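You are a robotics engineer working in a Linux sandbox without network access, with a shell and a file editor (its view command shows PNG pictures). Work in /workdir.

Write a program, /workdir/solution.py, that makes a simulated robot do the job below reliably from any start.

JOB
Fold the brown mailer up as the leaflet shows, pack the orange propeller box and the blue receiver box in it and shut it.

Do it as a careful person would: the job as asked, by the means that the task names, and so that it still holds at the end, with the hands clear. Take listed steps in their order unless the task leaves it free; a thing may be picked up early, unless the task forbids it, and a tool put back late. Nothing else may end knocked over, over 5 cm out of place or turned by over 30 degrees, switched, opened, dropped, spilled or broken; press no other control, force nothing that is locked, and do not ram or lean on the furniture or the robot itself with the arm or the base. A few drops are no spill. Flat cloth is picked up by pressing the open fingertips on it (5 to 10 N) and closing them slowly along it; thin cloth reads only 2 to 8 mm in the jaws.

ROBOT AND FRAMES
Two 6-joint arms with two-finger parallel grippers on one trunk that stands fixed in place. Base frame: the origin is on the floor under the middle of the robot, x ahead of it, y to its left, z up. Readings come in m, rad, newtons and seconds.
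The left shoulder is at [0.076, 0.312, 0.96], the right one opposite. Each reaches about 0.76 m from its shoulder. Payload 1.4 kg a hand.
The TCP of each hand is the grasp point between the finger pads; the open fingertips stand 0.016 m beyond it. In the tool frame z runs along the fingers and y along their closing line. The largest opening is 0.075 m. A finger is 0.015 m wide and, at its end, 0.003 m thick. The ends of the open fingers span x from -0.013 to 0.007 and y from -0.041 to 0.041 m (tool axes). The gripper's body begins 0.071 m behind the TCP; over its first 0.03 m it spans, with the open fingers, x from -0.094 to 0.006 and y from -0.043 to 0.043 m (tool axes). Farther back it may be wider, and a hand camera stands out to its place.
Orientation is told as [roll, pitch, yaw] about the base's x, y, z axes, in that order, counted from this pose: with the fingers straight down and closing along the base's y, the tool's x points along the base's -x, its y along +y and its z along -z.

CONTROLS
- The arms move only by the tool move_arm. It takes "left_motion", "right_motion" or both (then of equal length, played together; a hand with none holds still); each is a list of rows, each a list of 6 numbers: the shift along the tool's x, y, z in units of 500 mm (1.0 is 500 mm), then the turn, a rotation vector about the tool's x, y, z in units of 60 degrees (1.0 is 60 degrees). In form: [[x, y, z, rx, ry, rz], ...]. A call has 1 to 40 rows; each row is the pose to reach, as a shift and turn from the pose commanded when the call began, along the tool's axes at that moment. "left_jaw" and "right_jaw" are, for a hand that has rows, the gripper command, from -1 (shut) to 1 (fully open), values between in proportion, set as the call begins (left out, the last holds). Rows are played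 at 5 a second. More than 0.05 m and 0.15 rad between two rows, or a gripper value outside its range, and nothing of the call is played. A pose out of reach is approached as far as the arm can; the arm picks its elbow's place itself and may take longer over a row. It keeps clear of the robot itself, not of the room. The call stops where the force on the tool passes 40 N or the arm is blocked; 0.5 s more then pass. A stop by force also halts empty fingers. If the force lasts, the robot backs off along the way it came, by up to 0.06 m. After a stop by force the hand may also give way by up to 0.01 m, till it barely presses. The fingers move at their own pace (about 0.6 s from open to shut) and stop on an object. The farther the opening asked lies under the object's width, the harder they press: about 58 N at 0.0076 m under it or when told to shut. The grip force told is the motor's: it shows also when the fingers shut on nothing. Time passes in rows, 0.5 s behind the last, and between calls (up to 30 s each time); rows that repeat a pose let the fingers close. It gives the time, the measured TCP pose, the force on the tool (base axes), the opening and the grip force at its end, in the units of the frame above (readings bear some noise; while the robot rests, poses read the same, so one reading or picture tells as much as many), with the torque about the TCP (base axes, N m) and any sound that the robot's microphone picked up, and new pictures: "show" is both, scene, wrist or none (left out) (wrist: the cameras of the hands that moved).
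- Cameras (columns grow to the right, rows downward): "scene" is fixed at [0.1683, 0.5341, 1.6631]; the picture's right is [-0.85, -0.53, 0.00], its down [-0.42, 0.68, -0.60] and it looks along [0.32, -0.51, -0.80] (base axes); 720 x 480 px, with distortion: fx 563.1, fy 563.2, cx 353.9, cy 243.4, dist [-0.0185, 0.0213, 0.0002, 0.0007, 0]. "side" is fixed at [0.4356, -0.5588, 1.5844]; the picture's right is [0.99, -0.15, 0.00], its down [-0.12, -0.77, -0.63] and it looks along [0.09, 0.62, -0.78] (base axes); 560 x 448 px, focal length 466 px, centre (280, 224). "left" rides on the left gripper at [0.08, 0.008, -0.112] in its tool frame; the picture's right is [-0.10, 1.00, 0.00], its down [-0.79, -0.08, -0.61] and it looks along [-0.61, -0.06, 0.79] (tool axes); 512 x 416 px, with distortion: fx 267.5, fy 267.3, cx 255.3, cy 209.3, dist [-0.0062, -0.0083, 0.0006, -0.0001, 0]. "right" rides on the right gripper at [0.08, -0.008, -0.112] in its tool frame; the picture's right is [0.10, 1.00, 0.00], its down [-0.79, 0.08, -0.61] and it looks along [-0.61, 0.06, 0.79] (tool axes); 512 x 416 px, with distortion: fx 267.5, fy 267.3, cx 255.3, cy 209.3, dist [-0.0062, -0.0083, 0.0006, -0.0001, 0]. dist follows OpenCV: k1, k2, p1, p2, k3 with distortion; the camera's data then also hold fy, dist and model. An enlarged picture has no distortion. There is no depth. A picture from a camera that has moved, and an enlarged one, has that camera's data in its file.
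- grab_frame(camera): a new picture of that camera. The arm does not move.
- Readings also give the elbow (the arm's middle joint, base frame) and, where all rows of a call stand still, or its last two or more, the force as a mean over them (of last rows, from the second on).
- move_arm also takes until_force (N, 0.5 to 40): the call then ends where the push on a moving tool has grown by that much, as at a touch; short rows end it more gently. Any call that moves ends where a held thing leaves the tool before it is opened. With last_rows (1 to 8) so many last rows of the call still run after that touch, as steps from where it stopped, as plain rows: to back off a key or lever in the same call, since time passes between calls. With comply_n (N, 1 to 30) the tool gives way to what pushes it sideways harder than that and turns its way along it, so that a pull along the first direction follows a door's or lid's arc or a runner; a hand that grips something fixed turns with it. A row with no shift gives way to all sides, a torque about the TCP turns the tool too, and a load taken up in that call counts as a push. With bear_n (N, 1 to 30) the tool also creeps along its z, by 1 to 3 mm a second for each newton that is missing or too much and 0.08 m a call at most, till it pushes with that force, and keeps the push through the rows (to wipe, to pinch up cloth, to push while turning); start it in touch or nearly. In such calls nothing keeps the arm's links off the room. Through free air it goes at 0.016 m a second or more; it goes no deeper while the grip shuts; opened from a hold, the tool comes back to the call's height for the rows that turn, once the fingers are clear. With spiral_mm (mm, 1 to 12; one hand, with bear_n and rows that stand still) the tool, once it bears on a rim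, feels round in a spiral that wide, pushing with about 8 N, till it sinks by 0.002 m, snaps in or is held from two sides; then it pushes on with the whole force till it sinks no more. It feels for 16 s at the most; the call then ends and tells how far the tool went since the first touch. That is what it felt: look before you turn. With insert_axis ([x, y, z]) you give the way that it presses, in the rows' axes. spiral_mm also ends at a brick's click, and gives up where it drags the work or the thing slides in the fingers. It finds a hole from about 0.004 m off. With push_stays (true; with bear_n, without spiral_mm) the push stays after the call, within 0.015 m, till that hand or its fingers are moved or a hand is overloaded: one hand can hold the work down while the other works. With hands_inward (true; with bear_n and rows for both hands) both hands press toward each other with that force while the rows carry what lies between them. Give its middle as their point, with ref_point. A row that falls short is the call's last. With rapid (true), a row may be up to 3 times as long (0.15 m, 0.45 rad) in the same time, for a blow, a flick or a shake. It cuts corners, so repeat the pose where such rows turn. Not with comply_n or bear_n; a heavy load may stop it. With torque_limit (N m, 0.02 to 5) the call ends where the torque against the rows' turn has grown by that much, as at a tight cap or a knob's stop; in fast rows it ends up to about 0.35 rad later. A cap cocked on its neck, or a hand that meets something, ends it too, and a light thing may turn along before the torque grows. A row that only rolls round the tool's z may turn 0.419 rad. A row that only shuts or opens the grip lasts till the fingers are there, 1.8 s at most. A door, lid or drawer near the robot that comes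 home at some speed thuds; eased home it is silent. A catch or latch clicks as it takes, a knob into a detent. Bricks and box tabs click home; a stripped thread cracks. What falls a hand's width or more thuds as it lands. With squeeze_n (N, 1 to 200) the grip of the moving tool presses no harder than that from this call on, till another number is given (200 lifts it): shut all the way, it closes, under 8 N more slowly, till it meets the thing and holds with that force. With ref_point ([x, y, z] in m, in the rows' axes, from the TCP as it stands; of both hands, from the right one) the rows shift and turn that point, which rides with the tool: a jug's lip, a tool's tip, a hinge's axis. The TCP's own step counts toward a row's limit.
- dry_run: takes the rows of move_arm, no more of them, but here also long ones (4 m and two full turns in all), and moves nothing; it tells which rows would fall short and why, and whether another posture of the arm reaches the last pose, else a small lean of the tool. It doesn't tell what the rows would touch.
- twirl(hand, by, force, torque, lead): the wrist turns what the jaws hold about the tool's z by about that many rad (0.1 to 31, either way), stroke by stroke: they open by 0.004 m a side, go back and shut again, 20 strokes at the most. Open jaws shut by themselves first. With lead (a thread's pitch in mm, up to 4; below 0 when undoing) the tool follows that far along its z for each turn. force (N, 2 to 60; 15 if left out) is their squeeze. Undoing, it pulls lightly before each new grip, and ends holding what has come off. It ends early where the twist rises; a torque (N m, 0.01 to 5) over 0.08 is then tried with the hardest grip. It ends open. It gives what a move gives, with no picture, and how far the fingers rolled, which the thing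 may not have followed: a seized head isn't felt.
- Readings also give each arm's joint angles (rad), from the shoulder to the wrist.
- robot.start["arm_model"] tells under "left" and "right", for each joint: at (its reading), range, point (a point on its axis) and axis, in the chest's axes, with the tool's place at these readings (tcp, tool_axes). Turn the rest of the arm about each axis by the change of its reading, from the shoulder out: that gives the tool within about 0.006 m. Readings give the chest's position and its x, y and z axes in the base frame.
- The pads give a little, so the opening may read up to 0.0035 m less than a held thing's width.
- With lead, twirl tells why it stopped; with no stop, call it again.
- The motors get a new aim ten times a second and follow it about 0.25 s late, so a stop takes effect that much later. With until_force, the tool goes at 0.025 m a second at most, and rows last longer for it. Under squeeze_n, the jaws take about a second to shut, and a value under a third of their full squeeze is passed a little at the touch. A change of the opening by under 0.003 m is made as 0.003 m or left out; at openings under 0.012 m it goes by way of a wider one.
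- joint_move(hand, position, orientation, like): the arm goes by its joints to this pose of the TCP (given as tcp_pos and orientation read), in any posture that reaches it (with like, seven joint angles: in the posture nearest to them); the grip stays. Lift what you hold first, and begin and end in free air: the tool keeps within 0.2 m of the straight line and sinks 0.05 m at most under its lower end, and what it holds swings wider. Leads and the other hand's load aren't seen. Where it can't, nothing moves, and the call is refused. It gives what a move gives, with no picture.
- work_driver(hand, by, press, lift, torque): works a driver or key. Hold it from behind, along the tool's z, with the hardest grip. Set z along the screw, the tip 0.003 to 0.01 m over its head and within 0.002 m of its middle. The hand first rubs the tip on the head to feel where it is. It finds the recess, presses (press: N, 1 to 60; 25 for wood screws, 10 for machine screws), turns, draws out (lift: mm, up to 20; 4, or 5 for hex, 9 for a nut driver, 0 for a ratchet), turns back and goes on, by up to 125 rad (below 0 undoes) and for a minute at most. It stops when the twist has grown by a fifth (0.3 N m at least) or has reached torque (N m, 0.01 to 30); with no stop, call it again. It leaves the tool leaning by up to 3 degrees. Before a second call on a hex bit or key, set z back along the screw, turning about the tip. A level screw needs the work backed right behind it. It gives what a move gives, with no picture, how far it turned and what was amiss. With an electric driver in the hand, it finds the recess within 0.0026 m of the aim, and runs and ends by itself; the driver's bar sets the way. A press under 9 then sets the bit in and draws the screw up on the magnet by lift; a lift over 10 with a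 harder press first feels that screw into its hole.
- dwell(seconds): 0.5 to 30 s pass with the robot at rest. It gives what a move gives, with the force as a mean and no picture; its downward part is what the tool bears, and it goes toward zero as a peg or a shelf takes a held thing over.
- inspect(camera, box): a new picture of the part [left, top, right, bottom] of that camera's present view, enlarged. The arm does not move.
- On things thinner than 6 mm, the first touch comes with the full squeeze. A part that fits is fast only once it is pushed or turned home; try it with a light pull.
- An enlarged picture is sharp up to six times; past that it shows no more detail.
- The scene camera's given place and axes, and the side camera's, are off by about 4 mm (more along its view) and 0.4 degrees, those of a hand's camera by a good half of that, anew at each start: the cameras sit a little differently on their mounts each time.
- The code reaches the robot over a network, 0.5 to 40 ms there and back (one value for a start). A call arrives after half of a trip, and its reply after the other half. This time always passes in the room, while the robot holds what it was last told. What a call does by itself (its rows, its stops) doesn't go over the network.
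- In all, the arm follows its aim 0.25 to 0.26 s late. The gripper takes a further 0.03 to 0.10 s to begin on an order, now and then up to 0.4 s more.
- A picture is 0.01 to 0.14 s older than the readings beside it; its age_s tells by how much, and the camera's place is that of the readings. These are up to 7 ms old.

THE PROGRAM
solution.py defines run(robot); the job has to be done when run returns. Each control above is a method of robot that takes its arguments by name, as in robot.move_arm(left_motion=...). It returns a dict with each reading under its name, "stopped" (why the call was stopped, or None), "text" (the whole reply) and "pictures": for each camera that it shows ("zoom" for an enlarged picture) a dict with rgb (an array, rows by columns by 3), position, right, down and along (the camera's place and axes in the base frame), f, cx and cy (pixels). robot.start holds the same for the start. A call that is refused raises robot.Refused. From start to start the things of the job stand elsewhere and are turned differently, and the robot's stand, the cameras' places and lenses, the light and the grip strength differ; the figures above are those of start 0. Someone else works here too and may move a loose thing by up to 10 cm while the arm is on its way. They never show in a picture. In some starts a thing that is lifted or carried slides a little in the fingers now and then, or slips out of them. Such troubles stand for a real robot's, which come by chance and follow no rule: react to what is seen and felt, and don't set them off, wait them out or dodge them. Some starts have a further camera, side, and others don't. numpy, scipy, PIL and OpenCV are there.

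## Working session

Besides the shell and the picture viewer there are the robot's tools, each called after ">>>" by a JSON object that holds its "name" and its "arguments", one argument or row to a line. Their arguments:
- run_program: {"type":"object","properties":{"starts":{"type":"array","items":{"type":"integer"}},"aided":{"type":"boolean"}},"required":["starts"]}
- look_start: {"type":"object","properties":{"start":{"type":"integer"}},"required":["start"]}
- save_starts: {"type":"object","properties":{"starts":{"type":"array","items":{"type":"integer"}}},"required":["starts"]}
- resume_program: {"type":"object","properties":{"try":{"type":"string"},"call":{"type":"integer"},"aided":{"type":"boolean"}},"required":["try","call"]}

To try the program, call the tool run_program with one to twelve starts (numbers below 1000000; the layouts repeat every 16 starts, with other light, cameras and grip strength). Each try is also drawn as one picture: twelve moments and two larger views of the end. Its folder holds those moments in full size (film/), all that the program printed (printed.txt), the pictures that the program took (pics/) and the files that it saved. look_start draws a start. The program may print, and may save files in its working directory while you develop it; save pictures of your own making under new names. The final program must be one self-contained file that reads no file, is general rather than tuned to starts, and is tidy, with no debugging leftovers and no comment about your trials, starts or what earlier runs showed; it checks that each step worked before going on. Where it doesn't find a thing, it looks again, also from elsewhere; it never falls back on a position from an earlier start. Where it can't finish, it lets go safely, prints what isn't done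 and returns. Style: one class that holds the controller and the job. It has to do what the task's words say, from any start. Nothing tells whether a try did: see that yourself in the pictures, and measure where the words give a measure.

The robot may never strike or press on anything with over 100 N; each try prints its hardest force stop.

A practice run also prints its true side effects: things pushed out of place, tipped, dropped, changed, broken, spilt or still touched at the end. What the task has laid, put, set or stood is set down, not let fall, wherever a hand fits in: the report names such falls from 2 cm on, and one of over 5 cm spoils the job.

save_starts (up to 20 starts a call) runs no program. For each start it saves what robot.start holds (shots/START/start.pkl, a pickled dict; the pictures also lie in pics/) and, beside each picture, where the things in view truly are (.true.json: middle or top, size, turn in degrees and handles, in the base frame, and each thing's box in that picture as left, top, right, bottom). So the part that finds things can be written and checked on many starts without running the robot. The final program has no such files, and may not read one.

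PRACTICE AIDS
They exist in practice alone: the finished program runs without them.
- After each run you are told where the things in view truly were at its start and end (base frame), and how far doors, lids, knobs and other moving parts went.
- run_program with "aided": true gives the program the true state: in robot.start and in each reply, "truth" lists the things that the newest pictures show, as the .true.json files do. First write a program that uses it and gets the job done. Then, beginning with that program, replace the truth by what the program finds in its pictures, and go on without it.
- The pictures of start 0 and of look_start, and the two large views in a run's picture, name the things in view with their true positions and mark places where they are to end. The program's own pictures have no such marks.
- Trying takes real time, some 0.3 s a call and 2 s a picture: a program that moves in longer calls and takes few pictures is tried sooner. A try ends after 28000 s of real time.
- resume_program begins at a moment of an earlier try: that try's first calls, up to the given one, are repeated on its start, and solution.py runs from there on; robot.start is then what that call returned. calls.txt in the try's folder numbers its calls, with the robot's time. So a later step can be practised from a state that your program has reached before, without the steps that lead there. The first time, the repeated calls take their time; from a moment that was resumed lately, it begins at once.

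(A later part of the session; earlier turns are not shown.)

```bash
cd /workdir && cat src/a_head.py src/b_card.py
```

```text
"""Fold the mailer, pack the two boxes and shut it.

Lengths are in mm and angles in degrees, except joint angles (rad). Poses are 4x4 matrices. The world frame is the
robot's base frame lifted to the table top. The mailer frame lies under the middle of the mailer's floor, with X along
its long side and Y toward the lid. A hand's pose is that of the point between its fingertips.
"""
import re
from contextlib import suppress
from types import SimpleNamespace

import cv2
import numpy as np
from scipy.optimize import least_squares
from scipy.spatial.distance import cdist
from scipy.spatial.transform import Rotation

SIDE = {'left': 1, 'right': -1}
OTHER = {'left': 'right', 'right': 'left'}
TABLE_HEIGHT = 740.0
CARD = 1.5
JOINT_RANGE = np.array([[-2.58, 3.02], [-1.54, 2.06], [0.035, 3.05], [-1.536, 1.536], [0.035, 3.107], [-2.06, 2.06]])
PLAN = np.stack(np.meshgrid(np.arange(130, 830, 4), np.arange(-600, 600, 4), indexing='ij'), -1)
SHELF = 172, 155
FINGER_BALLS = np.array([[-2, 2, -7, 8], [-10, 4, -26, 17], [-22, 6, -50, 26], [-55, 8, -72, 26], [-14, 10, -72, 22]])
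FINGER_HULL = np.array([[x, y, z] for z, back, thick in ((2, -10, 5), (-30, -34, 12), (-72, -95, 27)) for x in (back, 8) for y in (-2, thick)])
FINGER_APEX = np.array([5.0, 38.8, 0])
BODY_BALLS = np.array([[-80, 24, -96, 26], [-14, 24, -94, 24], [-48, 0, -135, 34], [-48, 0, -185, 36], [40, 0, -129, 14],
                       [82, 6, -130, 22]])


def shift(x=0.0, y=0.0, z=0.0):
    pose = np.eye(4)
    pose[:3, 3] = x, y, z
    return pose


def turn(axis, degrees):
    """Rotation about the axis 'x', 'y' or 'z'."""
    i, j = {'x': (1, 2), 'y': (2, 0), 'z': (0, 1)}[axis]
    pose = np.eye(4)
    pose[i, i] = pose[j, j] = cos(degrees)
    pose[j, i] = sin(degrees)
    pose[i, j] = -pose[j, i]
    return pose


def twist(six):
    """Pose from a shift and a rotation vector in rad."""
    pose = shift(*six[:3])
    pose[:3, :3] = cv2.Rodrigues(np.array(six[3:], float))[0]
    return pose


def untwist(pose):
    return np.r_[pose[:3, 3], Rotation.from_matrix(pose[:3, :3]).as_rotvec()]


def sin(degrees):
    return np.sin(np.radians(degrees))


def cos(degrees):
    return np.cos(np.radians(degrees))


def wrap(degrees, period=360):
    return (degrees + period / 2) % period - period / 2


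def heading(vector):
    return np.degrees(np.arctan2(vector[1], vector[0]))


def apply(pose, points):
    return np.asarray(points, float) @ pose[:3, :3].T + pose[:3, 3]


def hand_pose(point, camera, lean=0.0, tilt=0.0):
    """Fingers down at a point, the camera on the side with that heading. The wrist leans toward the camera's side by
    `lean`; `tilt` swings the fingers along their closing line, toward the heading camera + 90."""
    return shift(*point) @ turn('z', camera) @ turn('x', tilt) @ turn('y', lean) @ turn('x', 180)


inv = np.linalg.inv


def mailer_panels():
    """The blank as name: (parent, distance of the crease from the middle, heading away from the crease, outline)."""
    def whole(half):
        return half + [(-x, y) for x, y in half[::-1]]

    panels = {
        'floor': (None, 0, 0, whole([(86, -51), (86, 51)])),
        'front': ('floor', 51, -90, whole([(5.2, -99.2), (9.1, -103), (10.5, -108.2), (84, -108.2), (84, -51)])),
        'back': ('floor', 51, 90, whole([(84, 51), (84, 108)])),
        'lid': ('back', 108, 90, whole([(78, 108), (78, 207.7)])),
        'tuck': ('lid', 207.7, 90, whole([(74, 207.7), (74, 238), (72.3, 247), (67.5, 254), (60.5, 259), (52, 260.5)]))}
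    ear = [(83.4, 53), (127, 53), (130.5, 57), (130.5, 91.5), (106, 106), (83.4, 107)]
    wing = [(77.4, 110), (92, 114), (100, 120), (110, 130), (120, 142.5), (127, 154), (127, 187), (77.4, 204.5)]
    for end, sign, away in (('left ', -1, 180), ('right ', 1, 0)):
        for name, parent, crease, outline in (
                ('front ear', 'front', 83.4, [(x, -y) for x, y in ear[::-1]]),
                ('back ear', 'back', 83.4, ear),
                ('outer', 'floor', 86, [(86, -52), (142.8, -52), (142.8, 52), (86, 52)]),
                ('top', end + 'outer', 142.8, [(142.8, -49.3), (147.5, -49.3), (147.5, 49.3), (142.8, 49.3)]),
                ('inner', end + 'top', 147.5, [(147.5, -49.3), (203.6, -46.3), (203.6, 46.3), (147.5, 49.3)]),
                ('wing', 'lid', 77.4, wing)):
            panels[end + name] = (parent, crease, away, [(sign * x, y) for x, y in outline[::sign]])
    return panels


def box_panels(size):
    """A small box as a sheet of the same kind: its top, with four sides to be folded down."""
    x, y, height = size / [2, 2, 1] - CARD / 2
    panels = {'top': (None, 0, 0, [(x, -y), (x, y), (-x, y), (-x, -y)])}
    for away, near, half in ((0, x, y), (90, y, x), (180, x, y), (270, y, x)):
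        side = [(near, -half, 0), (near + height, -half, 0), (near + height, half, 0), (near, half, 0)]
        panels[away] = ('top', near, away, apply(turn('z', away), side)[:, :2])
    return panels


def make_sheet(panels):
    """A foldable sheet: its creases, a map of its panels at 1 mm, and close-set points along their outlines."""
    creases = {name: turn('z', away) @ shift(distance) for name, (_, distance, away, _) in panels.items()}
    chart, rings, cut, hinged = np.full((600, 600), -1, np.int32), [], [], []
    for number, (name, (parent, *_, corners)) in enumerate(panels.items()):
        corners = np.c_[corners, np.zeros(len(corners))]
        cv2.fillPoly(chart, [np.round(corners[:, :2] + 300).astype(np.int32)], number)
        ring = np.vstack([np.linspace(a, b, 1 + int(np.linalg.norm(b - a) / 7), endpoint=False)
                          for a, b in zip(corners, np.roll(corners, -1, 0))])
        middles = (ring + np.roll(ring, -1, 0)) / 2
        on = {other: np.abs(apply(inv(creases[other]), middles)[:, 0]) < 0.7
              for other in panels if panels[other][0] == name or parent and other == name}
        rings.append(ring)
        cut.append(~np.any(list(on.values()), 0))
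        hinged.append(on.get(name, np.zeros(len(ring), bool)))
    rows = np.split(np.arange(sum(map(len, rings))), np.cumsum([len(ring) for ring in rings])[:-1])
    return SimpleNamespace(
        parents={name: panel[0] for name, panel in panels.items()}, creases={name: (c, inv(c)) for name, c in creases.items()},
        chart=chart, points=np.vstack(rings), rows=rows, following=np.concatenate([np.roll(row, -1) for row in rows]),
        panel=np.repeat(np.arange(len(rows)), [len(row) for row in rows]), cut=np.concatenate(cut), hinged=np.concatenate(hinged))


BLANK = make_sheet(mailer_panels())
FLAT = dict.fromkeys(BLANK.parents, 0.0)
BOXES = {'orange': np.array([110.0, 38, 17]), 'blue': np.array([66.0, 46, 17])}
BOX_SHEETS = {name: make_sheet(box_panels(size)) for name, size in BOXES.items()}


def panel_frames(fold, sheet=BLANK):
    """For each panel, the pose that takes its middle plane from the flat sheet to its place at these fold angles."""
    frames = {}
    for name, parent in sheet.parents.items():
        crease, back = sheet.creases[name]
        frames[name] = frames[parent] @ crease @ turn('y', -fold[name]) @ back if parent else shift(z=CARD / 2)
    return frames


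def make_view(picture):
    """A picture without distortion as logarithmic brightness and hues, with its lens and its camera's given pose."""
    focal, centre = np.array([picture['f'], picture.get('fy', picture['f'])]), np.array([picture['cx'], picture['cy']])
    lens = np.array([[focal[0], 0, centre[0]], [0, focal[1], centre[1]], [0, 0, 1]])
    maps = cv2.initUndistortRectifyMap(lens, np.array(picture.get('dist', [0.0] * 5), float), None, lens,
                                       picture['rgb'].shape[1::-1], cv2.CV_32FC1)
    rgb = cv2.remap(picture['rgb'].astype(np.float32), *maps, cv2.INTER_LINEAR, borderMode=cv2.BORDER_REPLICATE)
    red, green, blue = np.log(cv2.GaussianBlur(rgb, (0, 0), 0.7) + 12).transpose(2, 0, 1)
    pose = shift(*np.array(picture['position']) * 1000 - [0, 0, TABLE_HEIGHT])
    pose[:3, :3] = Rotation.from_matrix(np.c_[picture['right'], picture['down'], picture['along']]).as_matrix()
    return SimpleNamespace(focal=focal, centre=centre, given=pose, pose=pose, free=np.ones(red.shape, np.float32),
                           light=(red + green + blue) / 3, warmth=red - blue - 0.05, green=green - (red + blue) / 2)


def project(view, points):
    local = (np.asarray(points, float) - view.pose[:3, 3]) @ view.pose[:3, :3]
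    return local[..., :2] / np.maximum(local[..., 2:], 20) * view.focal + view.centre


def on_table(view, pixels, height=0.0):
    """Where the rays through the pixels meet a level plane."""
    rays = np.insert((pixels - view.centre) / view.focal, 2, 1, -1) @ view.pose[:3, :3].T
    return view.pose[:3, 3] + rays * (height - view.pose[2, 3]) / np.minimum(rays[..., 2:], -1e-3)


def sample(image, pixels):
    return cv2.remap(image, pixels.astype(np.float32).reshape(-1, pixels.shape[-2], 2), None, cv2.INTER_LINEAR).reshape(pixels.shape[:-1])


def plan(views, feature, height=0.0):
    """The views' mean of a feature over the table, as seen from above; zero where none of them sees it."""
    points, total, weights = np.insert(PLAN, 2, height, -1), 0, 0.05
    for view in views:
        pixels = project(view, points)
        weight = sample(view.free, pixels)
        total, weights = total + weight * sample(feature(view), pixels), weights + weight
    return (total / weights).astype(np.float32)


def search(image, outline, border, step):
    """The pose at which an outline (a map at 1 mm) is best filled, and its border best left empty, in a plan image; and
    how well, up to 1."""
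    outline = np.uint8(outline)
    ring = cv2.dilate(outline, np.ones((2 * border + 1,) * 2)) - outline
    weights = (outline / outline.sum() - ring / ring.sum()).astype(np.float32) * 8
    span = np.arange(-1, 1.01, 1 / np.ceil(np.hypot(*np.argwhere(ring).T - 300).max() / 4))
    offsets = np.stack(np.meshgrid(*[span * (len(span) - 1) * 2] * 2, indexing='ij'), -1)
    best = -1, None
    for yaw in range(0, 360, step):
        template = sample(weights, offsets @ turn('z', yaw)[:2, :2] + 300)
        _, score, _, (column, row) = cv2.minMaxLoc(cv2.filter2D(image, -1, template, borderType=cv2.BORDER_CONSTANT))
        best = max(best, (score, shift(*PLAN[row, column]) @ turn('z', yaw)), key=lambda choice: choice[0])
    return best[::-1]


def colour_of(thing, view):
    """How much each pixel has the colour of the mailer, the mat or a box, from -1 to 1."""
    red_over_green, green_over_blue = view.warmth / 2 - view.green, view.warmth / 2 + view.green
    margins = {'mailer': [view.warmth / 0.25],
               'mat': [(-view.warmth - 0.15) / 0.08, (0.03 - green_over_blue) / 0.05],
               'blue': [(-green_over_blue - 0.3) / 0.08],
               'orange': [(red_over_green - 0.22) / 0.08, (green_over_blue - 0.4) / 0.12]}
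    return np.clip(np.min(margins[thing], 0), -1, 1)


def finger_apex(image, guess):
    """The topmost point of the dark finger near a pixel."""
    left, top = np.round(guess).astype(int) - 20
    patch = cv2.resize(image[top:top + 44, left:left + 41], None, fx=4, fy=4, interpolation=cv2.INTER_CUBIC)
    labels = cv2.connectedComponents(np.uint8(patch < np.percentile(patch, [3, 55]).mean()))[1]
    rows, columns = np.nonzero(labels == np.bincount(labels[labels > 0]).argmax())
    end = rows < rows.min() + 16
    return np.array([columns[end].mean() - 1.5, rows.min() - 2]) / 4 + [left, top]


def draw(view, sheet, pose, fold):
    """The outlines of a folded sheet in a view: their corners' pixels, and for the pieces between them the middle, the
    outward direction and a weight, which is zero where no edge would show."""
    frames = pose @ np.array(list(panel_frames(fold, sheet).values()))
    turns, places = frames[:, :3, :3], frames[:, :3, 3]
    eyes = np.einsum('fji,fj->fi', turns, view.pose[:3, 3] - places)
    facing = np.sign(eyes[:, 2])
    points = sheet.points + np.outer(facing[sheet.panel], [0, 0, CARD / 2])
    points = np.einsum('nij,nj->ni', turns[sheet.panel], points) + places[sheet.panel]
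    local = ((points + points[sheet.following]) / 2 - places[:, None]) @ turns
    behind, pieces = np.nonzero(local[..., 2] * facing[:, None] < -CARD)
    eye, end = eyes[behind], local[behind, pieces]
    hits = np.clip(eye[:, :2] + (end - eye)[:, :2] * eye[:, 2:] / (eye - end)[:, 2:] + 300.5, 0, 599).astype(int)
    shown = sheet.cut | sheet.hinged & (np.abs([fold[name] for name in sheet.parents]) > 35)[sheet.panel]
    shown[pieces[sheet.chart[hits[:, 1], hits[:, 0]] == behind]] = False
    corners = project(view, points)
    way, middles = corners[sheet.following] - corners, (corners[sheet.following] + corners) / 2
    length = np.hypot(*way.T) + 1e-6
    outward = way[:, ::-1] * [-1, 1] * (facing[sheet.panel] / length)[:, None]
    return corners, middles, outward, shown * np.minimum(length / 6, 1) * (sample(view.free, middles) > 0.99)


def track(views, sheet, shape, doubt, pairs=()):
    """Fit a sheet to the views. `shape` gives its pose and fold angles from values that are expected to lie within `doubt`
    of zero; `pairs` of them are also tried against each other. Each view's `match` image tells how much a pixel speaks
    for the sheet (1) or against it (-1).
    Returns the values, their information matrix, the share of the outline that was found, and a score by which fits to
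    the same views compare."""
    def coarse_score(values):
        score = -0.3 * np.sum((values / doubt) ** 2)
        for view, (cover, edges) in zip(views, maps):
            corners, middles, outward, weight = draw(view, sheet, *shape(values))
            mask = np.zeros(cover.shape, np.uint8)
            for row in sheet.rows:
                cv2.fillPoly(mask, [np.clip(corners[row] * 4 - 6, -3e4, 3e4).astype(np.int32)], 1, shift=4)
            column, row = (np.round(middles[weight > 0]) // 2).astype(int).T
            slant = np.round(np.arctan2(*outward[weight > 0].T[::-1]) * 8 / np.pi).astype(int) % 8
            score += cover[mask > 0].sum() + weight[weight > 0] @ edges[slant, row, column]
        return score

    def coarse_maps(view):
        slopes = np.array([[cv2.Sobel(image, -1, *order) / 4 for order in ((1, 0), (0, 1))] for image in (view.light, view.warmth)])
        across = np.array([np.linalg.norm(slopes[:, 0] * cos(slant) + slopes[:, 1] * sin(slant), axis=0) for slant in np.arange(8) * 22.5])
        edges = np.minimum(np.maximum(across - np.roll(across, 4, 0), 0) / 0.16, 1).astype(np.float32)
        edges = [cv2.GaussianBlur(cv2.dilate(edge, np.ones((3, 3))), (0, 0), 1.6)[::2, ::2] - 0.3 for edge in edges]
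        return cv2.blur(view.match * view.free, (4, 4))[2::4, 2::4] / 6, np.array(edges)

    def find_edges(view, values, reach):
        _, middles, outward, weight = draw(view, sheet, *shape(values))
        steps = np.arange(-reach - 2.5, reach + 2.6, 0.5)
        lines = middles[:, None] + outward[:, None] * steps[:, None]
        light, warmth, match, free = (sample(image, lines) for image in (view.light, view.warmth, view.colour, view.free))
        strength = np.hypot(light[:, 7:-3] - light[:, 3:-7], warmth[:, 7:-3] - warmth[:, 3:-7])
        strength *= (match[:, :-10] > 0.25) * (free[:, 10:] > 0.99)
        steps = steps[5:-5]
        best = (np.minimum(strength, 0.3 + strength / 5) * np.exp(-0.5 * (steps / reach) ** 2)).argmax(1)
        near = strength ** 4 * (np.abs(steps - steps[best, None]) < 1.6)
        offset = near @ steps / (near.sum(1) + 1e-12)
        return middles + outward * offset[:, None], outward, weight, np.clip((strength[np.arange(len(best)), best] - 0.05) / 0.15, 0, 1)

    def misses(values):
        return np.concatenate([((draw(view, sheet, *shape(values))[1] - pixels) * outward).sum(1)
                               for view, (pixels, outward, *_) in zip(views, found)])

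    maps, values, units = [coarse_maps(view) for view in views], np.zeros(len(doubt)), np.eye(len(doubt))
    ways = [*(units * doubt), *((units[a] - units[b]) * min(doubt[a], doubt[b]) for a, b in pairs)]
    for span, count in ((2.5, 13), (1.2, 9), (0.5, 7), (0.2, 7)):
        for way in ways:
            if span * way.max() > 3.2:
                values = max((values + way * step for step in np.linspace(-span, span, count)), key=coarse_score)
    for reach in (9, 6, 4, 3, 2, 2):
        found = [find_edges(view, values, reach) for view in views]
        weight, strength = (np.concatenate([edges[k] for edges in found]) for k in (2, 3))
        miss = misses(values)
        slope = np.array([misses(values + 0.05 * unit) - miss for unit in units]).T / 0.05
        step = np.zeros(len(doubt))
        for _ in range(5):
            trust = weight * strength / (1 + ((miss + slope @ step) / (reach / 3)) ** 2) / 4
            information = slope.T * trust @ slope + np.diag(doubt ** -2.0)
            step = -np.linalg.solve(information, slope.T @ (trust * miss) + values / doubt ** 2)
        values = values + step
    return SimpleNamespace(values=values, information=information, found=4 * trust.sum() / (weight.sum() + 10), score=coarse_score(values))
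```

```bash
cd /workdir && cat src/c_motion.py
```

```text
class MailerJob:
    """Controller and job. A step that is cut short raises InterruptedError: its stage is then taken up again from what
    is seen. RuntimeError ends the job."""

    def __init__(self, robot):
        self.robot = robot
        self.reply = robot.start
        self.error = {hand: np.zeros(24) for hand in SIDE}
        self.command = {hand: self.read_pose(hand) for hand in SIDE}
        self.aim = {hand: self.tip(hand) for hand in SIDE}
        pictures = {camera: make_view(picture) for camera, picture in robot.start['pictures'].items()}
        self.seat = {hand: inv(self.read_pose(hand)) @ pictures[hand].given for hand in SIDE}
        self.fixed = {camera: view for camera, view in pictures.items() if camera not in SIDE}
        self.skew = {camera: np.zeros(6) for camera in pictures}
        self.mat = np.array([[130.0, -600], [830, 600]])
        self.mailer = self.seen_at = self.crosswise = self.bench = shift(400)
        self.fold, self.otherwise, self.doubt = dict(FLAT), dict(FLAT), {}
        self.box = {}
        self.clicks = 0

    # ---------------------------------------------------------------- arm model

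    @staticmethod
    def links(hand, joints):
        """Frames at the shoulder, elbow, forearm's end, wrist and fingertips."""
        side, q = SIDE[hand], np.degrees(joints)
        shoulder = shift(60, 300 * side, 960 - TABLE_HEIGHT) @ turn('z', -side * q[0]) @ shift(20) @ turn('y', q[1])
        elbow = shoulder @ shift(z=264) @ turn('y', q[2])
        forearm = elbow @ shift(-60, 0, 245) @ turn('y', q[3] - 180)
        wrist = forearm @ shift(z=-74) @ turn('x', side * (q[4] - 90))
        return shoulder, elbow, forearm, wrist, wrist @ turn('z', side * q[5]) @ turn('y', 180) @ shift(44, 0, 182.3)

    @staticmethod
    def solve(hand, pose):
        """Joint angles for a fingertip pose of the ideal arm, and the slack (rad) to its limits."""
        side = SIDE[hand]
        wrist = apply(pose, [-44, 0, -182.3]) - [60, 300 * side, 960 - TABLE_HEIGHT]
        swing = np.arctan2(wrist[1], wrist[0])
        m = turn('z', -np.degrees(swing)) @ pose @ turn('y', 180)
        pitch = np.arctan2(m[0, 2], m[2, 2])
        out, up = np.hypot(*wrist[:2]) - 20 + 74 * np.sin(pitch), wrist[2] + 74 * np.cos(pitch)
        upper, fore = 264, np.hypot(245, 60)
        stretch = (out ** 2 + up ** 2 - upper ** 2 - fore ** 2) / (2 * upper * fore)
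        bend = np.arccos(np.clip(stretch, -1, 1))
        q2 = np.arctan2(out, up) - np.arctan2(fore * np.sin(bend), upper + fore * np.cos(bend))
        q3 = bend + np.arctan2(60, 245)
        q = np.array([-side * swing, q2, q3, pitch + np.pi - q2 - q3, np.pi / 2 - side * np.arcsin(np.clip(m[1, 2], -1, 1)),
                      side * np.arctan2(m[1, 0], m[1, 1])])
        return q, min((q - JOINT_RANGE[:, 0]).min(), (JOINT_RANGE[:, 1] - q).min(), 2 * (0.97 - stretch))

    def weight_torques(self, hand, joints):
        shoulder, elbow, forearm, wrist, tips = self.links(hand, joints)
        pivots = np.array([frame[:3, 3] for frame in (shoulder, elbow, forearm, wrist, wrist)])
        axes = np.array([shoulder[:3, 1]] * 3 + [SIDE[hand] * wrist[:3, 0], SIDE[hand] * wrist[:3, 2]])
        centres = np.array([pivots[:2].mean(0), pivots[1:3].mean(0), pivots[3], pivots[3], apply(tips, [-40, 0, -96])])
        arms = (centres[None] - pivots[:, None]) * np.triu(np.tile([1.5, 1.0, 0.45, 0.4, 0.6], (5, 1)))[..., None]
        arms = arms.sum(1) * 9.8e-3
        return np.r_[0, arms[:, 0] * axes[:, 1] - arms[:, 1] * axes[:, 0]]

    def mount(self, hand, error):
        foot = shift(60, 300 * SIDE[hand], 180)
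        return foot @ twist(error[18:24]) @ inv(foot)

    def true_pose(self, hand, read):
        """Where the fingertips are when the motors give this pose. The error holds the joints' offsets and sag, and the
        misalignments of the hand and of the arm's foot."""
        error, joints = self.error[hand], self.solve(hand, read)[0]
        joints = joints + error[:6] + error[6:12] * self.weight_torques(hand, joints)
        return self.mount(hand, error) @ self.links(hand, joints)[-1] @ twist(error[12:18])

    def joints_for(self, hand, pose):
        """Motor angles that bring the fingertips to a true pose, and the slack to the limits."""
        error = self.error[hand]
        joints, slack = self.solve(hand, inv(self.mount(hand, error)) @ pose @ inv(twist(error[12:18])))
        joints = joints - error[:6] - error[6:12] * self.weight_torques(hand, joints)
        return joints, min(slack, (joints - JOINT_RANGE[:, 0]).min(), (JOINT_RANGE[:, 1] - joints).min())

    # ---------------------------------------------------------------- readings

    def read_pose(self, hand):
        pose = shift(*np.array(self.reply[hand + '_tcp_pos']) * 1000 - [0, 0, TABLE_HEIGHT])
        pose[:3, :3] = Rotation.from_euler('xyz', self.reply[hand + '_orientation']).as_matrix()
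        return pose @ turn('y', 180) @ shift(z=16)

    def tip(self, hand):
        return self.true_pose(hand, self.read_pose(hand))

    def local_tip(self, hand):
        return inv(self.mailer) @ self.tip(hand)

    def opening(self, hand):
        return self.reply[hand + '_grip_width'] * 1000

    def push(self, hand):
        return self.reply[hand + '_force'][2]

    # ---------------------------------------------------------------- motion

    def play(self, paths, jaws=None, **options):
        """Play a list of true poses for each hand, one a row."""
        count = max(len(path) for path in paths.values())
        paths = {hand: path + path[-1:] * (count - len(path)) for hand, path in paths.items()}
        motions, ends = {}, {}
        for hand, path in paths.items():
            solved = [self.joints_for(hand, pose) for pose in path[:40]]
            if min(slack for _, slack in solved) < -0.04:
                raise InterruptedError(f'the {hand} arm cannot reach')
            reads = [self.links(hand, joints)[-1] for joints, _ in solved]
            rows = [untwist(inv(self.command[hand] @ shift(z=-16)) @ read @ shift(z=-16)) for read in reads]
            motions[hand + '_motion'] = (rows / np.repeat([500, np.pi / 3], 3)).tolist()
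            if jaws and hand in jaws:
                motions[hand + '_jaw'] = float(np.clip(jaws[hand] / 37.5 - 1, -1, 1))
            ends[hand] = reads[-1], path[len(reads) - 1]
        self.reply = self.robot.move_arm(**motions, **options)
        self.clicks += 'click' in self.reply['text']
        stop, played = self.reply['stopped'], 40
        if stop:
            paths = {hand: paths.get(hand, [self.aim[hand]] * count) for hand in SIDE}
        for hand in paths:
            self.command[hand], self.aim[hand] = (self.read_pose(hand), self.tip(hand)) if stop else ends[hand]
        if stop:
            if 'left the tool' not in stop:
                raise InterruptedError('a hand has met something')
            played = min(count - 1, int(re.search(r'row (\d+)', stop).group(1)))
            paths = {hand: path[:played] + self.line(self.aim[hand], [path[played]], 20) + path[played + 1:]
                     for hand, path in paths.items()}
        if played < count:
            self.play({hand: path[played:] for hand, path in paths.items()}, jaws, **options)

    def resync(self, hand):
        """In free air, put the robot's commanded pose back to one that is known here."""
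        self.command[hand], self.aim[hand] = self.read_pose(hand), self.tip(hand)
        self.reply = self.robot.joint_move(hand=hand, position=self.reply[hand + '_tcp_pos'],
                                           orientation=self.reply[hand + '_orientation'], like=self.reply[hand + '_joint angles'])

    def line(self, start, poses, pace):
        """Rows along straight pieces through the poses, at most `pace` mm apart."""
        rows = []
        for end in poses:
            way, swing = end[:3, 3] - start[:3, 3], untwist(inv(start) @ end)[3:]
            count = int(max(np.linalg.norm(way) / pace, np.linalg.norm(swing) / min(0.12, pace / 100)) + 0.999) or 1
            rows += [shift(*way * k) @ start @ twist([0, 0, 0, *swing * k]) for k in np.arange(1, count + 1) / count]
            start = end
        return rows

    def glide(self, ways, pace=20, rest=1, jaws=None, **options):
        """Move each hand along straight pieces through its poses, then let it rest for some rows."""
        rows = {hand: self.line(self.aim[hand], poses, pace) for hand, poses in ways.items()}
        self.play({hand: path + path[-1:] * rest for hand, path in rows.items()}, jaws, **options)

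    def move(self, hand, *poses, jaw=None, **options):
        self.glide({hand: poses or [self.aim[hand]]}, jaws=None if jaw is None else {hand: jaw}, **options)

    def rise(self, hand, height, **options):
        self.move(hand, shift(z=height) @ self.aim[hand], **options)

    def balls(self, hand, pose, width):
        """Centres and radii of balls that cover the hand and the forearm."""
        _, elbow, forearm, *_ = self.links(hand, self.solve(hand, pose)[0])
        half = np.vstack([FINGER_BALLS + [0, width / 2, 0, 0], BODY_BALLS])
        both = np.vstack([half, half * [1, -1, 1, 1]])
        arm = [apply(forearm, [60, 0, -74]), forearm[:3, 3], *apply(elbow, [[-60, 0, z] for z in (180, 120, 60)])]
        return np.vstack([np.c_[apply(pose, both[:, :3]), both[:, 3]], np.c_[arm, [42, 52, 38, 38, 38]]])

    @staticmethod
    def shelf_gap(balls):
        return (np.maximum(balls[:, 0] - SHELF[0], balls[:, 2] - SHELF[1]) - balls[:, 3]).min()

    def reachable(self, hand, poses):
        """The least slack along the poses; negative also where the hand would come near the robot's own shelf."""
        return min(min(self.joints_for(hand, pose)[1], self.shelf_gap(self.balls(hand, pose, 20)) / 100 - 0.08) for pose in poses)

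    def obstacles(self, hands):
        """Balls that cover the raised card and those hands."""
        card = np.vstack([np.vstack([outline, (outline[::2] + outline.mean(0)) / 2]) for outline in self.outline()])
        card = card[card[:, 2] > 15]
        return np.vstack([np.c_[card, np.full(len(card), 4)], [[0, 0, -999, 0]],
                          *[self.balls(hand, self.aim[hand], self.opening(hand)) for hand in hands]])

    @staticmethod
    def apart(balls, others):
        return (cdist(balls[:, :3], others[:, :3]) - balls[:, 3:] - others[:, 3]).min()

    def gap(self, hand, pose, width, obstacles):
        balls = self.balls(hand, pose, width)
        leaflet = max(560, self.mat[1, 0] - 65) + 0.5 * balls[:, 2] - balls[:, 0] - balls[:, 3]
        return min(self.apart(balls, obstacles), self.shelf_gap(balls), (balls[:, 2] - balls[:, 3]).min() - 20, leaflet.min() + 10)

    def swing(self, hand, *stops):
        """Poses along straight pieces between the stops, turning the way that the joints allow."""
        for start, end in zip(stops, stops[1:]):
            first, last = self.joints_for(hand, start)[0], self.joints_for(hand, end)[0]
            for k in np.linspace(0, 1, 2 + int(np.abs(last - first).max() / 0.08))[1:-1]:
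                pose = self.true_pose(hand, self.links(hand, first + k * (last - first))[-1])
                pose[:3, 3] = start[:3, 3] + k * (end[:3, 3] - start[:3, 3])
                yield pose
            yield end

    def route(self, hand, goal, width, obstacles):
        """The rows of the freest of several ways to the goal: up, over and down."""
        def cost(rows):
            slack = min(self.joints_for(hand, pose)[1] for pose in rows)
            return len(rows) + 1e6 * max(0, -slack) + sum(max(0, 30 - self.gap(hand, pose, width, obstacles)) ** 2 / 20 for pose in rows)

        best = np.inf, None
        for via in ([], [hand_pose([320, self.mailer[1, 3] + 150 * SIDE[hand], 140], 150 * SIDE[hand], 15)], [self.parked(hand)]):
            for height in (70, 110, 150, 200):
                stops = [shift(z=max(0, height - pose[2, 3])) @ pose for pose in (self.aim[hand], *via, goal)]
                rows = self.line(self.aim[hand], [stops[0], *self.swing(hand, *stops), goal], 35)
                best = min(best, (cost(rows), rows), key=lambda choice: choice[0])
            if best[0] < 150:
                break
        return best[1]

    def travel(self, goals, jaws=None):
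        """Bring the hands to their goals through free air."""
        obstacles = self.obstacles([hand for hand in SIDE if hand not in goals])
        routes = {hand: self.route(hand, goal, (jaws or {}).get(hand, self.opening(hand)), obstacles) for hand, goal in goals.items()}
        self.play({hand: rows + rows[-1:] for hand, rows in routes.items()}, jaws, squeeze_n=200)

    def parked(self, hand):
        return hand_pose([300, 330 * SIDE[hand], 170], 150 * SIDE[hand], 10)

    def at(self, point, camera, lean=0.0, tilt=0.0):
        """A hand pose given in the mailer frame."""
        return self.mailer @ hand_pose(point, camera, lean, tilt)

    def press(self, hand, force, depth=28):
        """Lower a hand until it bears on something with that force."""
        def bearing():
            return self.tip(hand)[2, 3] - self.aim[hand][2, 3] > 2.2

        lowest = self.aim[hand][2, 3] - depth
        while self.aim[hand][2, 3] > lowest and not (bearing() and self.push(hand) > force - 1.5):
            self.rise(hand, -np.clip((force - self.push(hand)) / 3, 1, 3), rest=0)
        if not bearing():
            raise InterruptedError('a hand has found nothing to bear on')

    def let_go(self):
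        """Open the fingers a little and draw the hands back from whatever they touch."""
        for hand in SIDE:
            self.move(hand, self.tip(hand), jaw=min(75, self.opening(hand) + 10), rest=3, squeeze_n=200)
            ways = [shift(z=up) @ self.aim[hand] @ shift(z=-back) for up, back in ((10, 80), (10, 50), (0, 30), (0, 0))]
            self.move(hand, max(ways, key=lambda way: min(0, self.reachable(hand, [way]))))
```

```bash
cd /workdir && cat src/d_vision.py
```

```text
    # ---------------------------------------------------------------- seeing

    def camera_pose(self, camera, given):
        if camera in SIDE:
            given = self.true_pose(camera, given @ inv(self.seat[camera])) @ self.seat[camera]
        return given @ twist(self.skew[camera])

    def mask_arms(self, camera, view):
        view.camera, view.pose, view.free = camera, self.camera_pose(camera, view.given), np.ones_like(view.light)
        for hand in SIDE:
            pose, width = self.tip(hand), self.opening(hand)
            if hand == camera:
                view.free[int(0.72 * len(view.free)):] = 0
                for side in (1, -1):
                    corners = project(view, apply(pose, (FINGER_HULL + [0, width / 2, 0]) * [1, side, 1]))
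                    cv2.fillConvexPoly(view.free, cv2.convexHull(corners.astype(np.int32)), 0)
                continue
            upper_arm = [frame[:3, 3] for frame in self.links(hand, self.solve(hand, pose)[0])[:2]]
            balls = np.vstack([self.balls(hand, pose, width), np.c_[np.linspace(*upper_arm, 6), np.full(6, 52)]])
            depths = (balls[:, :3] - view.pose[:3, 3]) @ view.pose[:3, 2]
            for pixel, radius, depth in zip(project(view, balls[:, :3]), balls[:, 3] + 9, depths):
                if depth > radius:
                    cv2.circle(view.free, pixel.astype(int).tolist(), int(radius * view.focal[0] / depth), 0, -1)
        return view

    def outline(self):
        frames = panel_frames(self.fold).values()
        return [apply(self.mailer @ frame, BLANK.points[row[::2]]) for frame, row in zip(frames, BLANK.rows)]

    def in_sight(self, camera):
        """The share of the mailer that no arm hides from a fixed camera."""
        view = self.mask_arms(camera, self.fixed[camera])
        return sample(view.free, project(view, np.vstack(self.outline()))).mean()

    def see(self, camera, margin=None):
        """A new view. With a margin, that of a fixed camera is enlarged to the mailer and so much around it."""
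        if margin and camera in self.fixed:
            view, points = self.fixed[camera], np.vstack(self.outline())
            pixels = np.vstack([project(view, points + margin * step) for step in np.vstack([np.eye(3), -np.eye(3)])])
            box = np.clip([pixels.min(0), pixels.max(0)], 0, view.free.shape[::-1]).astype(int)
            if np.ptp(box, axis=0).min() > 40:
                return self.mask_arms(camera, make_view(self.robot.inspect(camera=camera, box=box.ravel().tolist())['pictures']['zoom']))
        return self.mask_arms(camera, make_view(self.robot.grab_frame(camera=camera)['pictures'][camera]))

    def paint(self, views, thing):
        """Prepare the views for tracking a thing. The wood around the mat has the colour of the card, so it tells nothing."""
        for view in views:
            view.colour = view.match = colour_of(thing, view)
            if thing == 'mailer':
                behind = on_table(view, np.dstack(np.indices(view.free.shape)[::-1]))[..., :2]
                on_mat = ((behind > self.mat[0] + 8) & (behind < self.mat[1] - 8)).all(-1)
                view.match = np.where(on_mat, view.colour, np.minimum(view.colour, 0))
            else:
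                size = int(8 * view.focal[0] / view.pose[2, 3]) | 1
                view.colour = view.match = cv2.morphologyEx(view.colour, cv2.MORPH_CLOSE, np.ones((size, size)))
        return views

    def vantages(self):
        """Bring the hands to one place after another from which the table can be seen."""
        for x, y, camera in ((300, 330, 150), (390, 190, 170), (330, 400, 180), (420, 260, 120)):
            self.travel({hand: hand_pose([x, y * side, 165], camera * side, 14) for hand, side in SIDE.items()}, dict.fromkeys(SIDE, 75))
            yield

    def find_mat(self, views):
        blue = np.uint8(plan(views, lambda view: colour_of('mat', view)) > 0.3)
        _, labels, stats, _ = cv2.connectedComponentsWithStats(cv2.morphologyEx(blue, cv2.MORPH_OPEN, np.ones((5, 5))))
        points = PLAN[(labels > 0) & (stats[labels, cv2.CC_STAT_AREA] > 500)]
        if len(points) > 2000:
            self.mat = np.percentile(points, [0.3, 99.7], axis=0)
        return len(points) > 2000

    def find_blank(self):
        """Find the mat and the flat blank with the fixed cameras."""
        views = []
        for _ in self.vantages():
            views += [self.see(camera) for camera in self.fixed]
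            if self.find_mat(views):
                self.mailer, score = search(plan(self.paint(views, 'mailer'), lambda view: view.match), BLANK.chart >= 0, 16, 4)
                if score > 0.5:
                    self.seen_at = self.mailer
                    return
        raise RuntimeError('the flat mailer is not to be seen')

    def find_box(self, name, views):
        """Look for a box in the views. Tells whether it was found."""
        def fit(guess):
            def shape(values):
                return guess @ shift(*values[:2], BOXES[name][2] - CARD) @ turn('z', values[2]), dict.fromkeys(sheet.parents, -90)

            result = track(near, sheet, shape, np.array([8, 8, 8.0]))
            return result.found, shift(z=CARD - BOXES[name][2]) @ shape(result.values)[0]

        sheet = BOX_SHEETS[name]
        image = plan(self.paint(views, name), lambda view: view.match, BOXES[name][2])
        image[((PLAN < self.mat[0] - 100) | (PLAN > self.mat[1] + 100)).any(-1)] = -1
        guess, score = search(image, sheet.chart == 0, 12, 10)
        near = [view for view in views if sample(view.free, project(view, guess[None, :3, 3]))[0] > 0.99]
        if score < 0.3 or not near:
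            return False
        found, self.box[name] = max(fit(guess), fit(guess @ turn('z', 90)), key=lambda choice: choice[0])
        self.note('box', name, score, found)
        return found > 0.3

    def locate(self, name):
        if not any(self.find_box(name, [self.see(camera) for camera in self.skew]) for _ in self.vantages()):
            raise RuntimeError(f'the {name} box is not to be seen')

    def expect(self, panel, angle, doubt, failed=None):
        """Note the angle that a step should have left a crease at, and the angle if it has failed."""
        self.fold[panel], self.doubt[panel] = angle, doubt
        if failed is not None:
            self.otherwise[panel] = failed

    def fit_mailer(self, views, pose, fold, stray, doubts):
        def shape(values):
            loose = {panel: fold[panel] + value for panel, value in zip(doubts, values[3:])}
            return pose @ shift(*values[:2]) @ turn('z', values[2]), {**fold, **loose}

        index = {panel: 3 + number for number, panel in enumerate(doubts)}
        pairs = [(index[BLANK.parents[panel]], index[panel]) for panel in index
                 if BLANK.parents[panel] in index and not panel.endswith(('ear', 'wing'))]
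        fit = track(views, BLANK, shape, np.array([stray, stray, stray / 2.5, *doubts.values()]), pairs)
        fit.pose, fit.fold = shape(fit.values)
        return fit

    def look(self, *hands, stray=8):
        """Measure the mailer's pose and its loose creases with the fixed cameras and those of these hands."""
        def best(poses, stray):
            return max((self.fit_mailer(views, pose, fold, stray, self.doubt) for pose in poses for fold in folds), key=lambda fit: fit.score)

        def take_views(margin):
            return self.paint([self.see(camera, margin) for camera in (*hands, *self.fixed)
                               if camera in SIDE or self.in_sight(camera) > 0.2], 'mailer')

        folds = [self.fold, self.otherwise] if max(abs(self.fold[panel] - self.otherwise[panel]) for panel in FLAT) > 20 else [self.fold]
        views = take_views(3 * stray + 10)
        fit = best([self.mailer], stray)
        self.note('look', views, stray, fit)
        if fit.found < 0.38 or np.hypot(*fit.values[:2]) > 2.5 * stray:
            views = take_views(150)
            fit = best([self.mailer, self.seen_at], 45)
            folds.append(fit.fold)
            fit = best([fit.pose], 8)
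            self.note('look', views, 45, fit)
        if fit.found < 0.3:
            raise InterruptedError('the mailer is not to be seen')
        self.mailer = self.seen_at = fit.pose
        self.fold, self.otherwise, self.doubt = fit.fold, dict(fit.fold), dict.fromkeys(self.doubt, 4.0)
        return views

    def stand_by(self, *hands, out=60, height=30):
        """Bring the hands to their own sides of the mailer, where their cameras see it."""
        goals = {hand: hand_pose(self.mailer[:3, 3] + [0, out * SIDE[hand], height], 180, 15, 38 * SIDE[hand]) @ shift(25, 0, -150)
                 for hand in hands}
        self.travel(goals, dict.fromkeys(hands, 75))

    def watch(self, *hands, stray=8, **place):
        self.stand_by(*hands, **place)
        return self.look(*hands, stray=stray)

    # ---------------------------------------------------------------- calibration

    def viewpoints(self, hand, count):
        """Poses from which a hand's camera sees the blank, with the joints spread as widely as they can be."""
        side, middle, obstacles = SIDE[hand], apply(self.mailer, [0, 48, 0]), self.obstacles([OTHER[hand]])
        poses = [hand_pose(middle + [x, y * side, 0], camera * side, lean, tilt) @ shift(25, 0, -back)
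                 for x, y, back in ((-70, 0, 150), (-10, 70, 130), (-10, -20, 170)) for camera in range(60, 241, 30)
                 for lean in (-12, 12, 38) for tilt in (-42, -20, 0, 20, 42)]
        poses = [pose for pose in poses if self.solve(hand, pose)[1] > 0.15 and self.gap(hand, pose, 75, obstacles) > 40]
        joints = np.array([self.solve(hand, pose)[0] for pose in poses]) * [2, 1.5, 1.5, 1, 1, 0.6]
        chosen = [joints[:, 5].argmin()]
        while len(chosen) < count:
            chosen.append(cdist(joints, joints[chosen]).min(1).argmax())
        return [poses[index] for index in sorted(chosen, key=lambda index: joints[index, 5])]

    def sight_blank(self, view):
        """The flat blank's pose before a camera, and the weights of that measurement; None if it is not clearly seen."""
        def shape(values):
            return self.mailer @ twist(values / scale), FLAT

        scale = np.repeat([1, 180 / np.pi], 3)
        fit = track(self.paint([view], 'mailer'), BLANK, shape, np.array([20, 20, 14, 2.5, 2.5, 4]))
        spread = (inv(fit.information) + np.diag(np.repeat([0.5, 0.15], 3) ** 2)) / np.outer(scale, scale)
        self.note('sight', view, fit.found, fit.values)
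        return (view, inv(view.pose) @ shape(fit.values)[0], inv(np.linalg.cholesky(spread))) if fit.found > 0.35 else None

    def adjust(self, sights, apexes):
        """Fit the errors of both arms and all cameras to the sights of the blank. Returns the share that agrees."""
        def take_on(values):
            values = values * doubt
            self.mailer = blank @ shift(*values[:2]) @ turn('z', values[2])
            self.error = dict(zip(SIDE, values[3:51].reshape(2, 24)))
            self.skew = dict(zip(self.skew, values[51:].reshape(-1, 6)))

        def misses(values):
            take_on(values)
            poses = [weights @ untwist(inv(self.camera_pose(view.camera, view.given) @ seen) @ self.mailer) for view, seen, weights in sights]
            tips = [apply(inv(self.seat[hand] @ twist(self.skew[hand])), FINGER_APEX * [[1, -1, 1], [1, 1, 1]]) for hand in apexes]
            return np.r_[np.ravel(poses), np.ravel([tip[:, :2] / tip[:, 2:] - rays for tip, rays in zip(tips, apexes.values())]) / 0.002, values]

        arm = np.repeat([0.05, 0.01, 1.0, 0.005, 10, 0.02], [6, 6, 3, 3, 3, 3])
        cameras = [np.repeat([2.3, 0.0045] if camera in SIDE else [5, 0.008], 3) for camera in self.skew]
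        blank, doubt = self.mailer, np.concatenate([[15, 15, 3], arm, arm, *cameras])
        values = np.zeros(len(doubt))
        for loss in ('soft_l1', 'cauchy'):
            values = least_squares(misses, values, loss=loss, f_scale=2.5, max_nfev=8).x
        return np.mean(np.linalg.norm(misses(values)[:6 * len(sights)].reshape(-1, 6), axis=1) < 7)

    def calibrate(self):
        """Measure the arms and the cameras against the flat blank. Tells whether the measurements agree."""
        sights, apexes, clearest = [], {}, dict.fromkeys(self.fixed, 0.3)
        for hand in SIDE:
            self.park(OTHER[hand])
            views = []
            for pose in self.viewpoints(hand, 11):
                self.travel({hand: pose}, {hand: 75})
                views.append(self.see(hand))
                for camera in self.fixed:
                    if self.in_sight(camera) > clearest[camera] + 0.15:
                        clearest[camera] = self.in_sight(camera)
                        sights.append(self.sight_blank(self.see(camera, 45)))
            sights += map(self.sight_blank, views)
            view, backdrop = views[-1], np.percentile([np.exp(view.light) for view in views], 75, axis=0)
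            guesses = project(view, apply(self.tip(hand), FINGER_APEX * [[1, -1, 1], [1, 1, 1]]))
            apexes[hand] = (np.array([finger_apex(backdrop, guess) for guess in guesses]) - view.centre) / view.focal
        sights = [sight for sight in sights if sight]
        self.note('cal', sights, apexes)
        agreeing = self.adjust(sights, apexes)
        self.aim = {hand: self.true_pose(hand, self.command[hand]) for hand in SIDE}
        return agreeing > 0.8 and min(sum(view.camera == hand for view, *_ in sights) for hand in SIDE) >= 7
```

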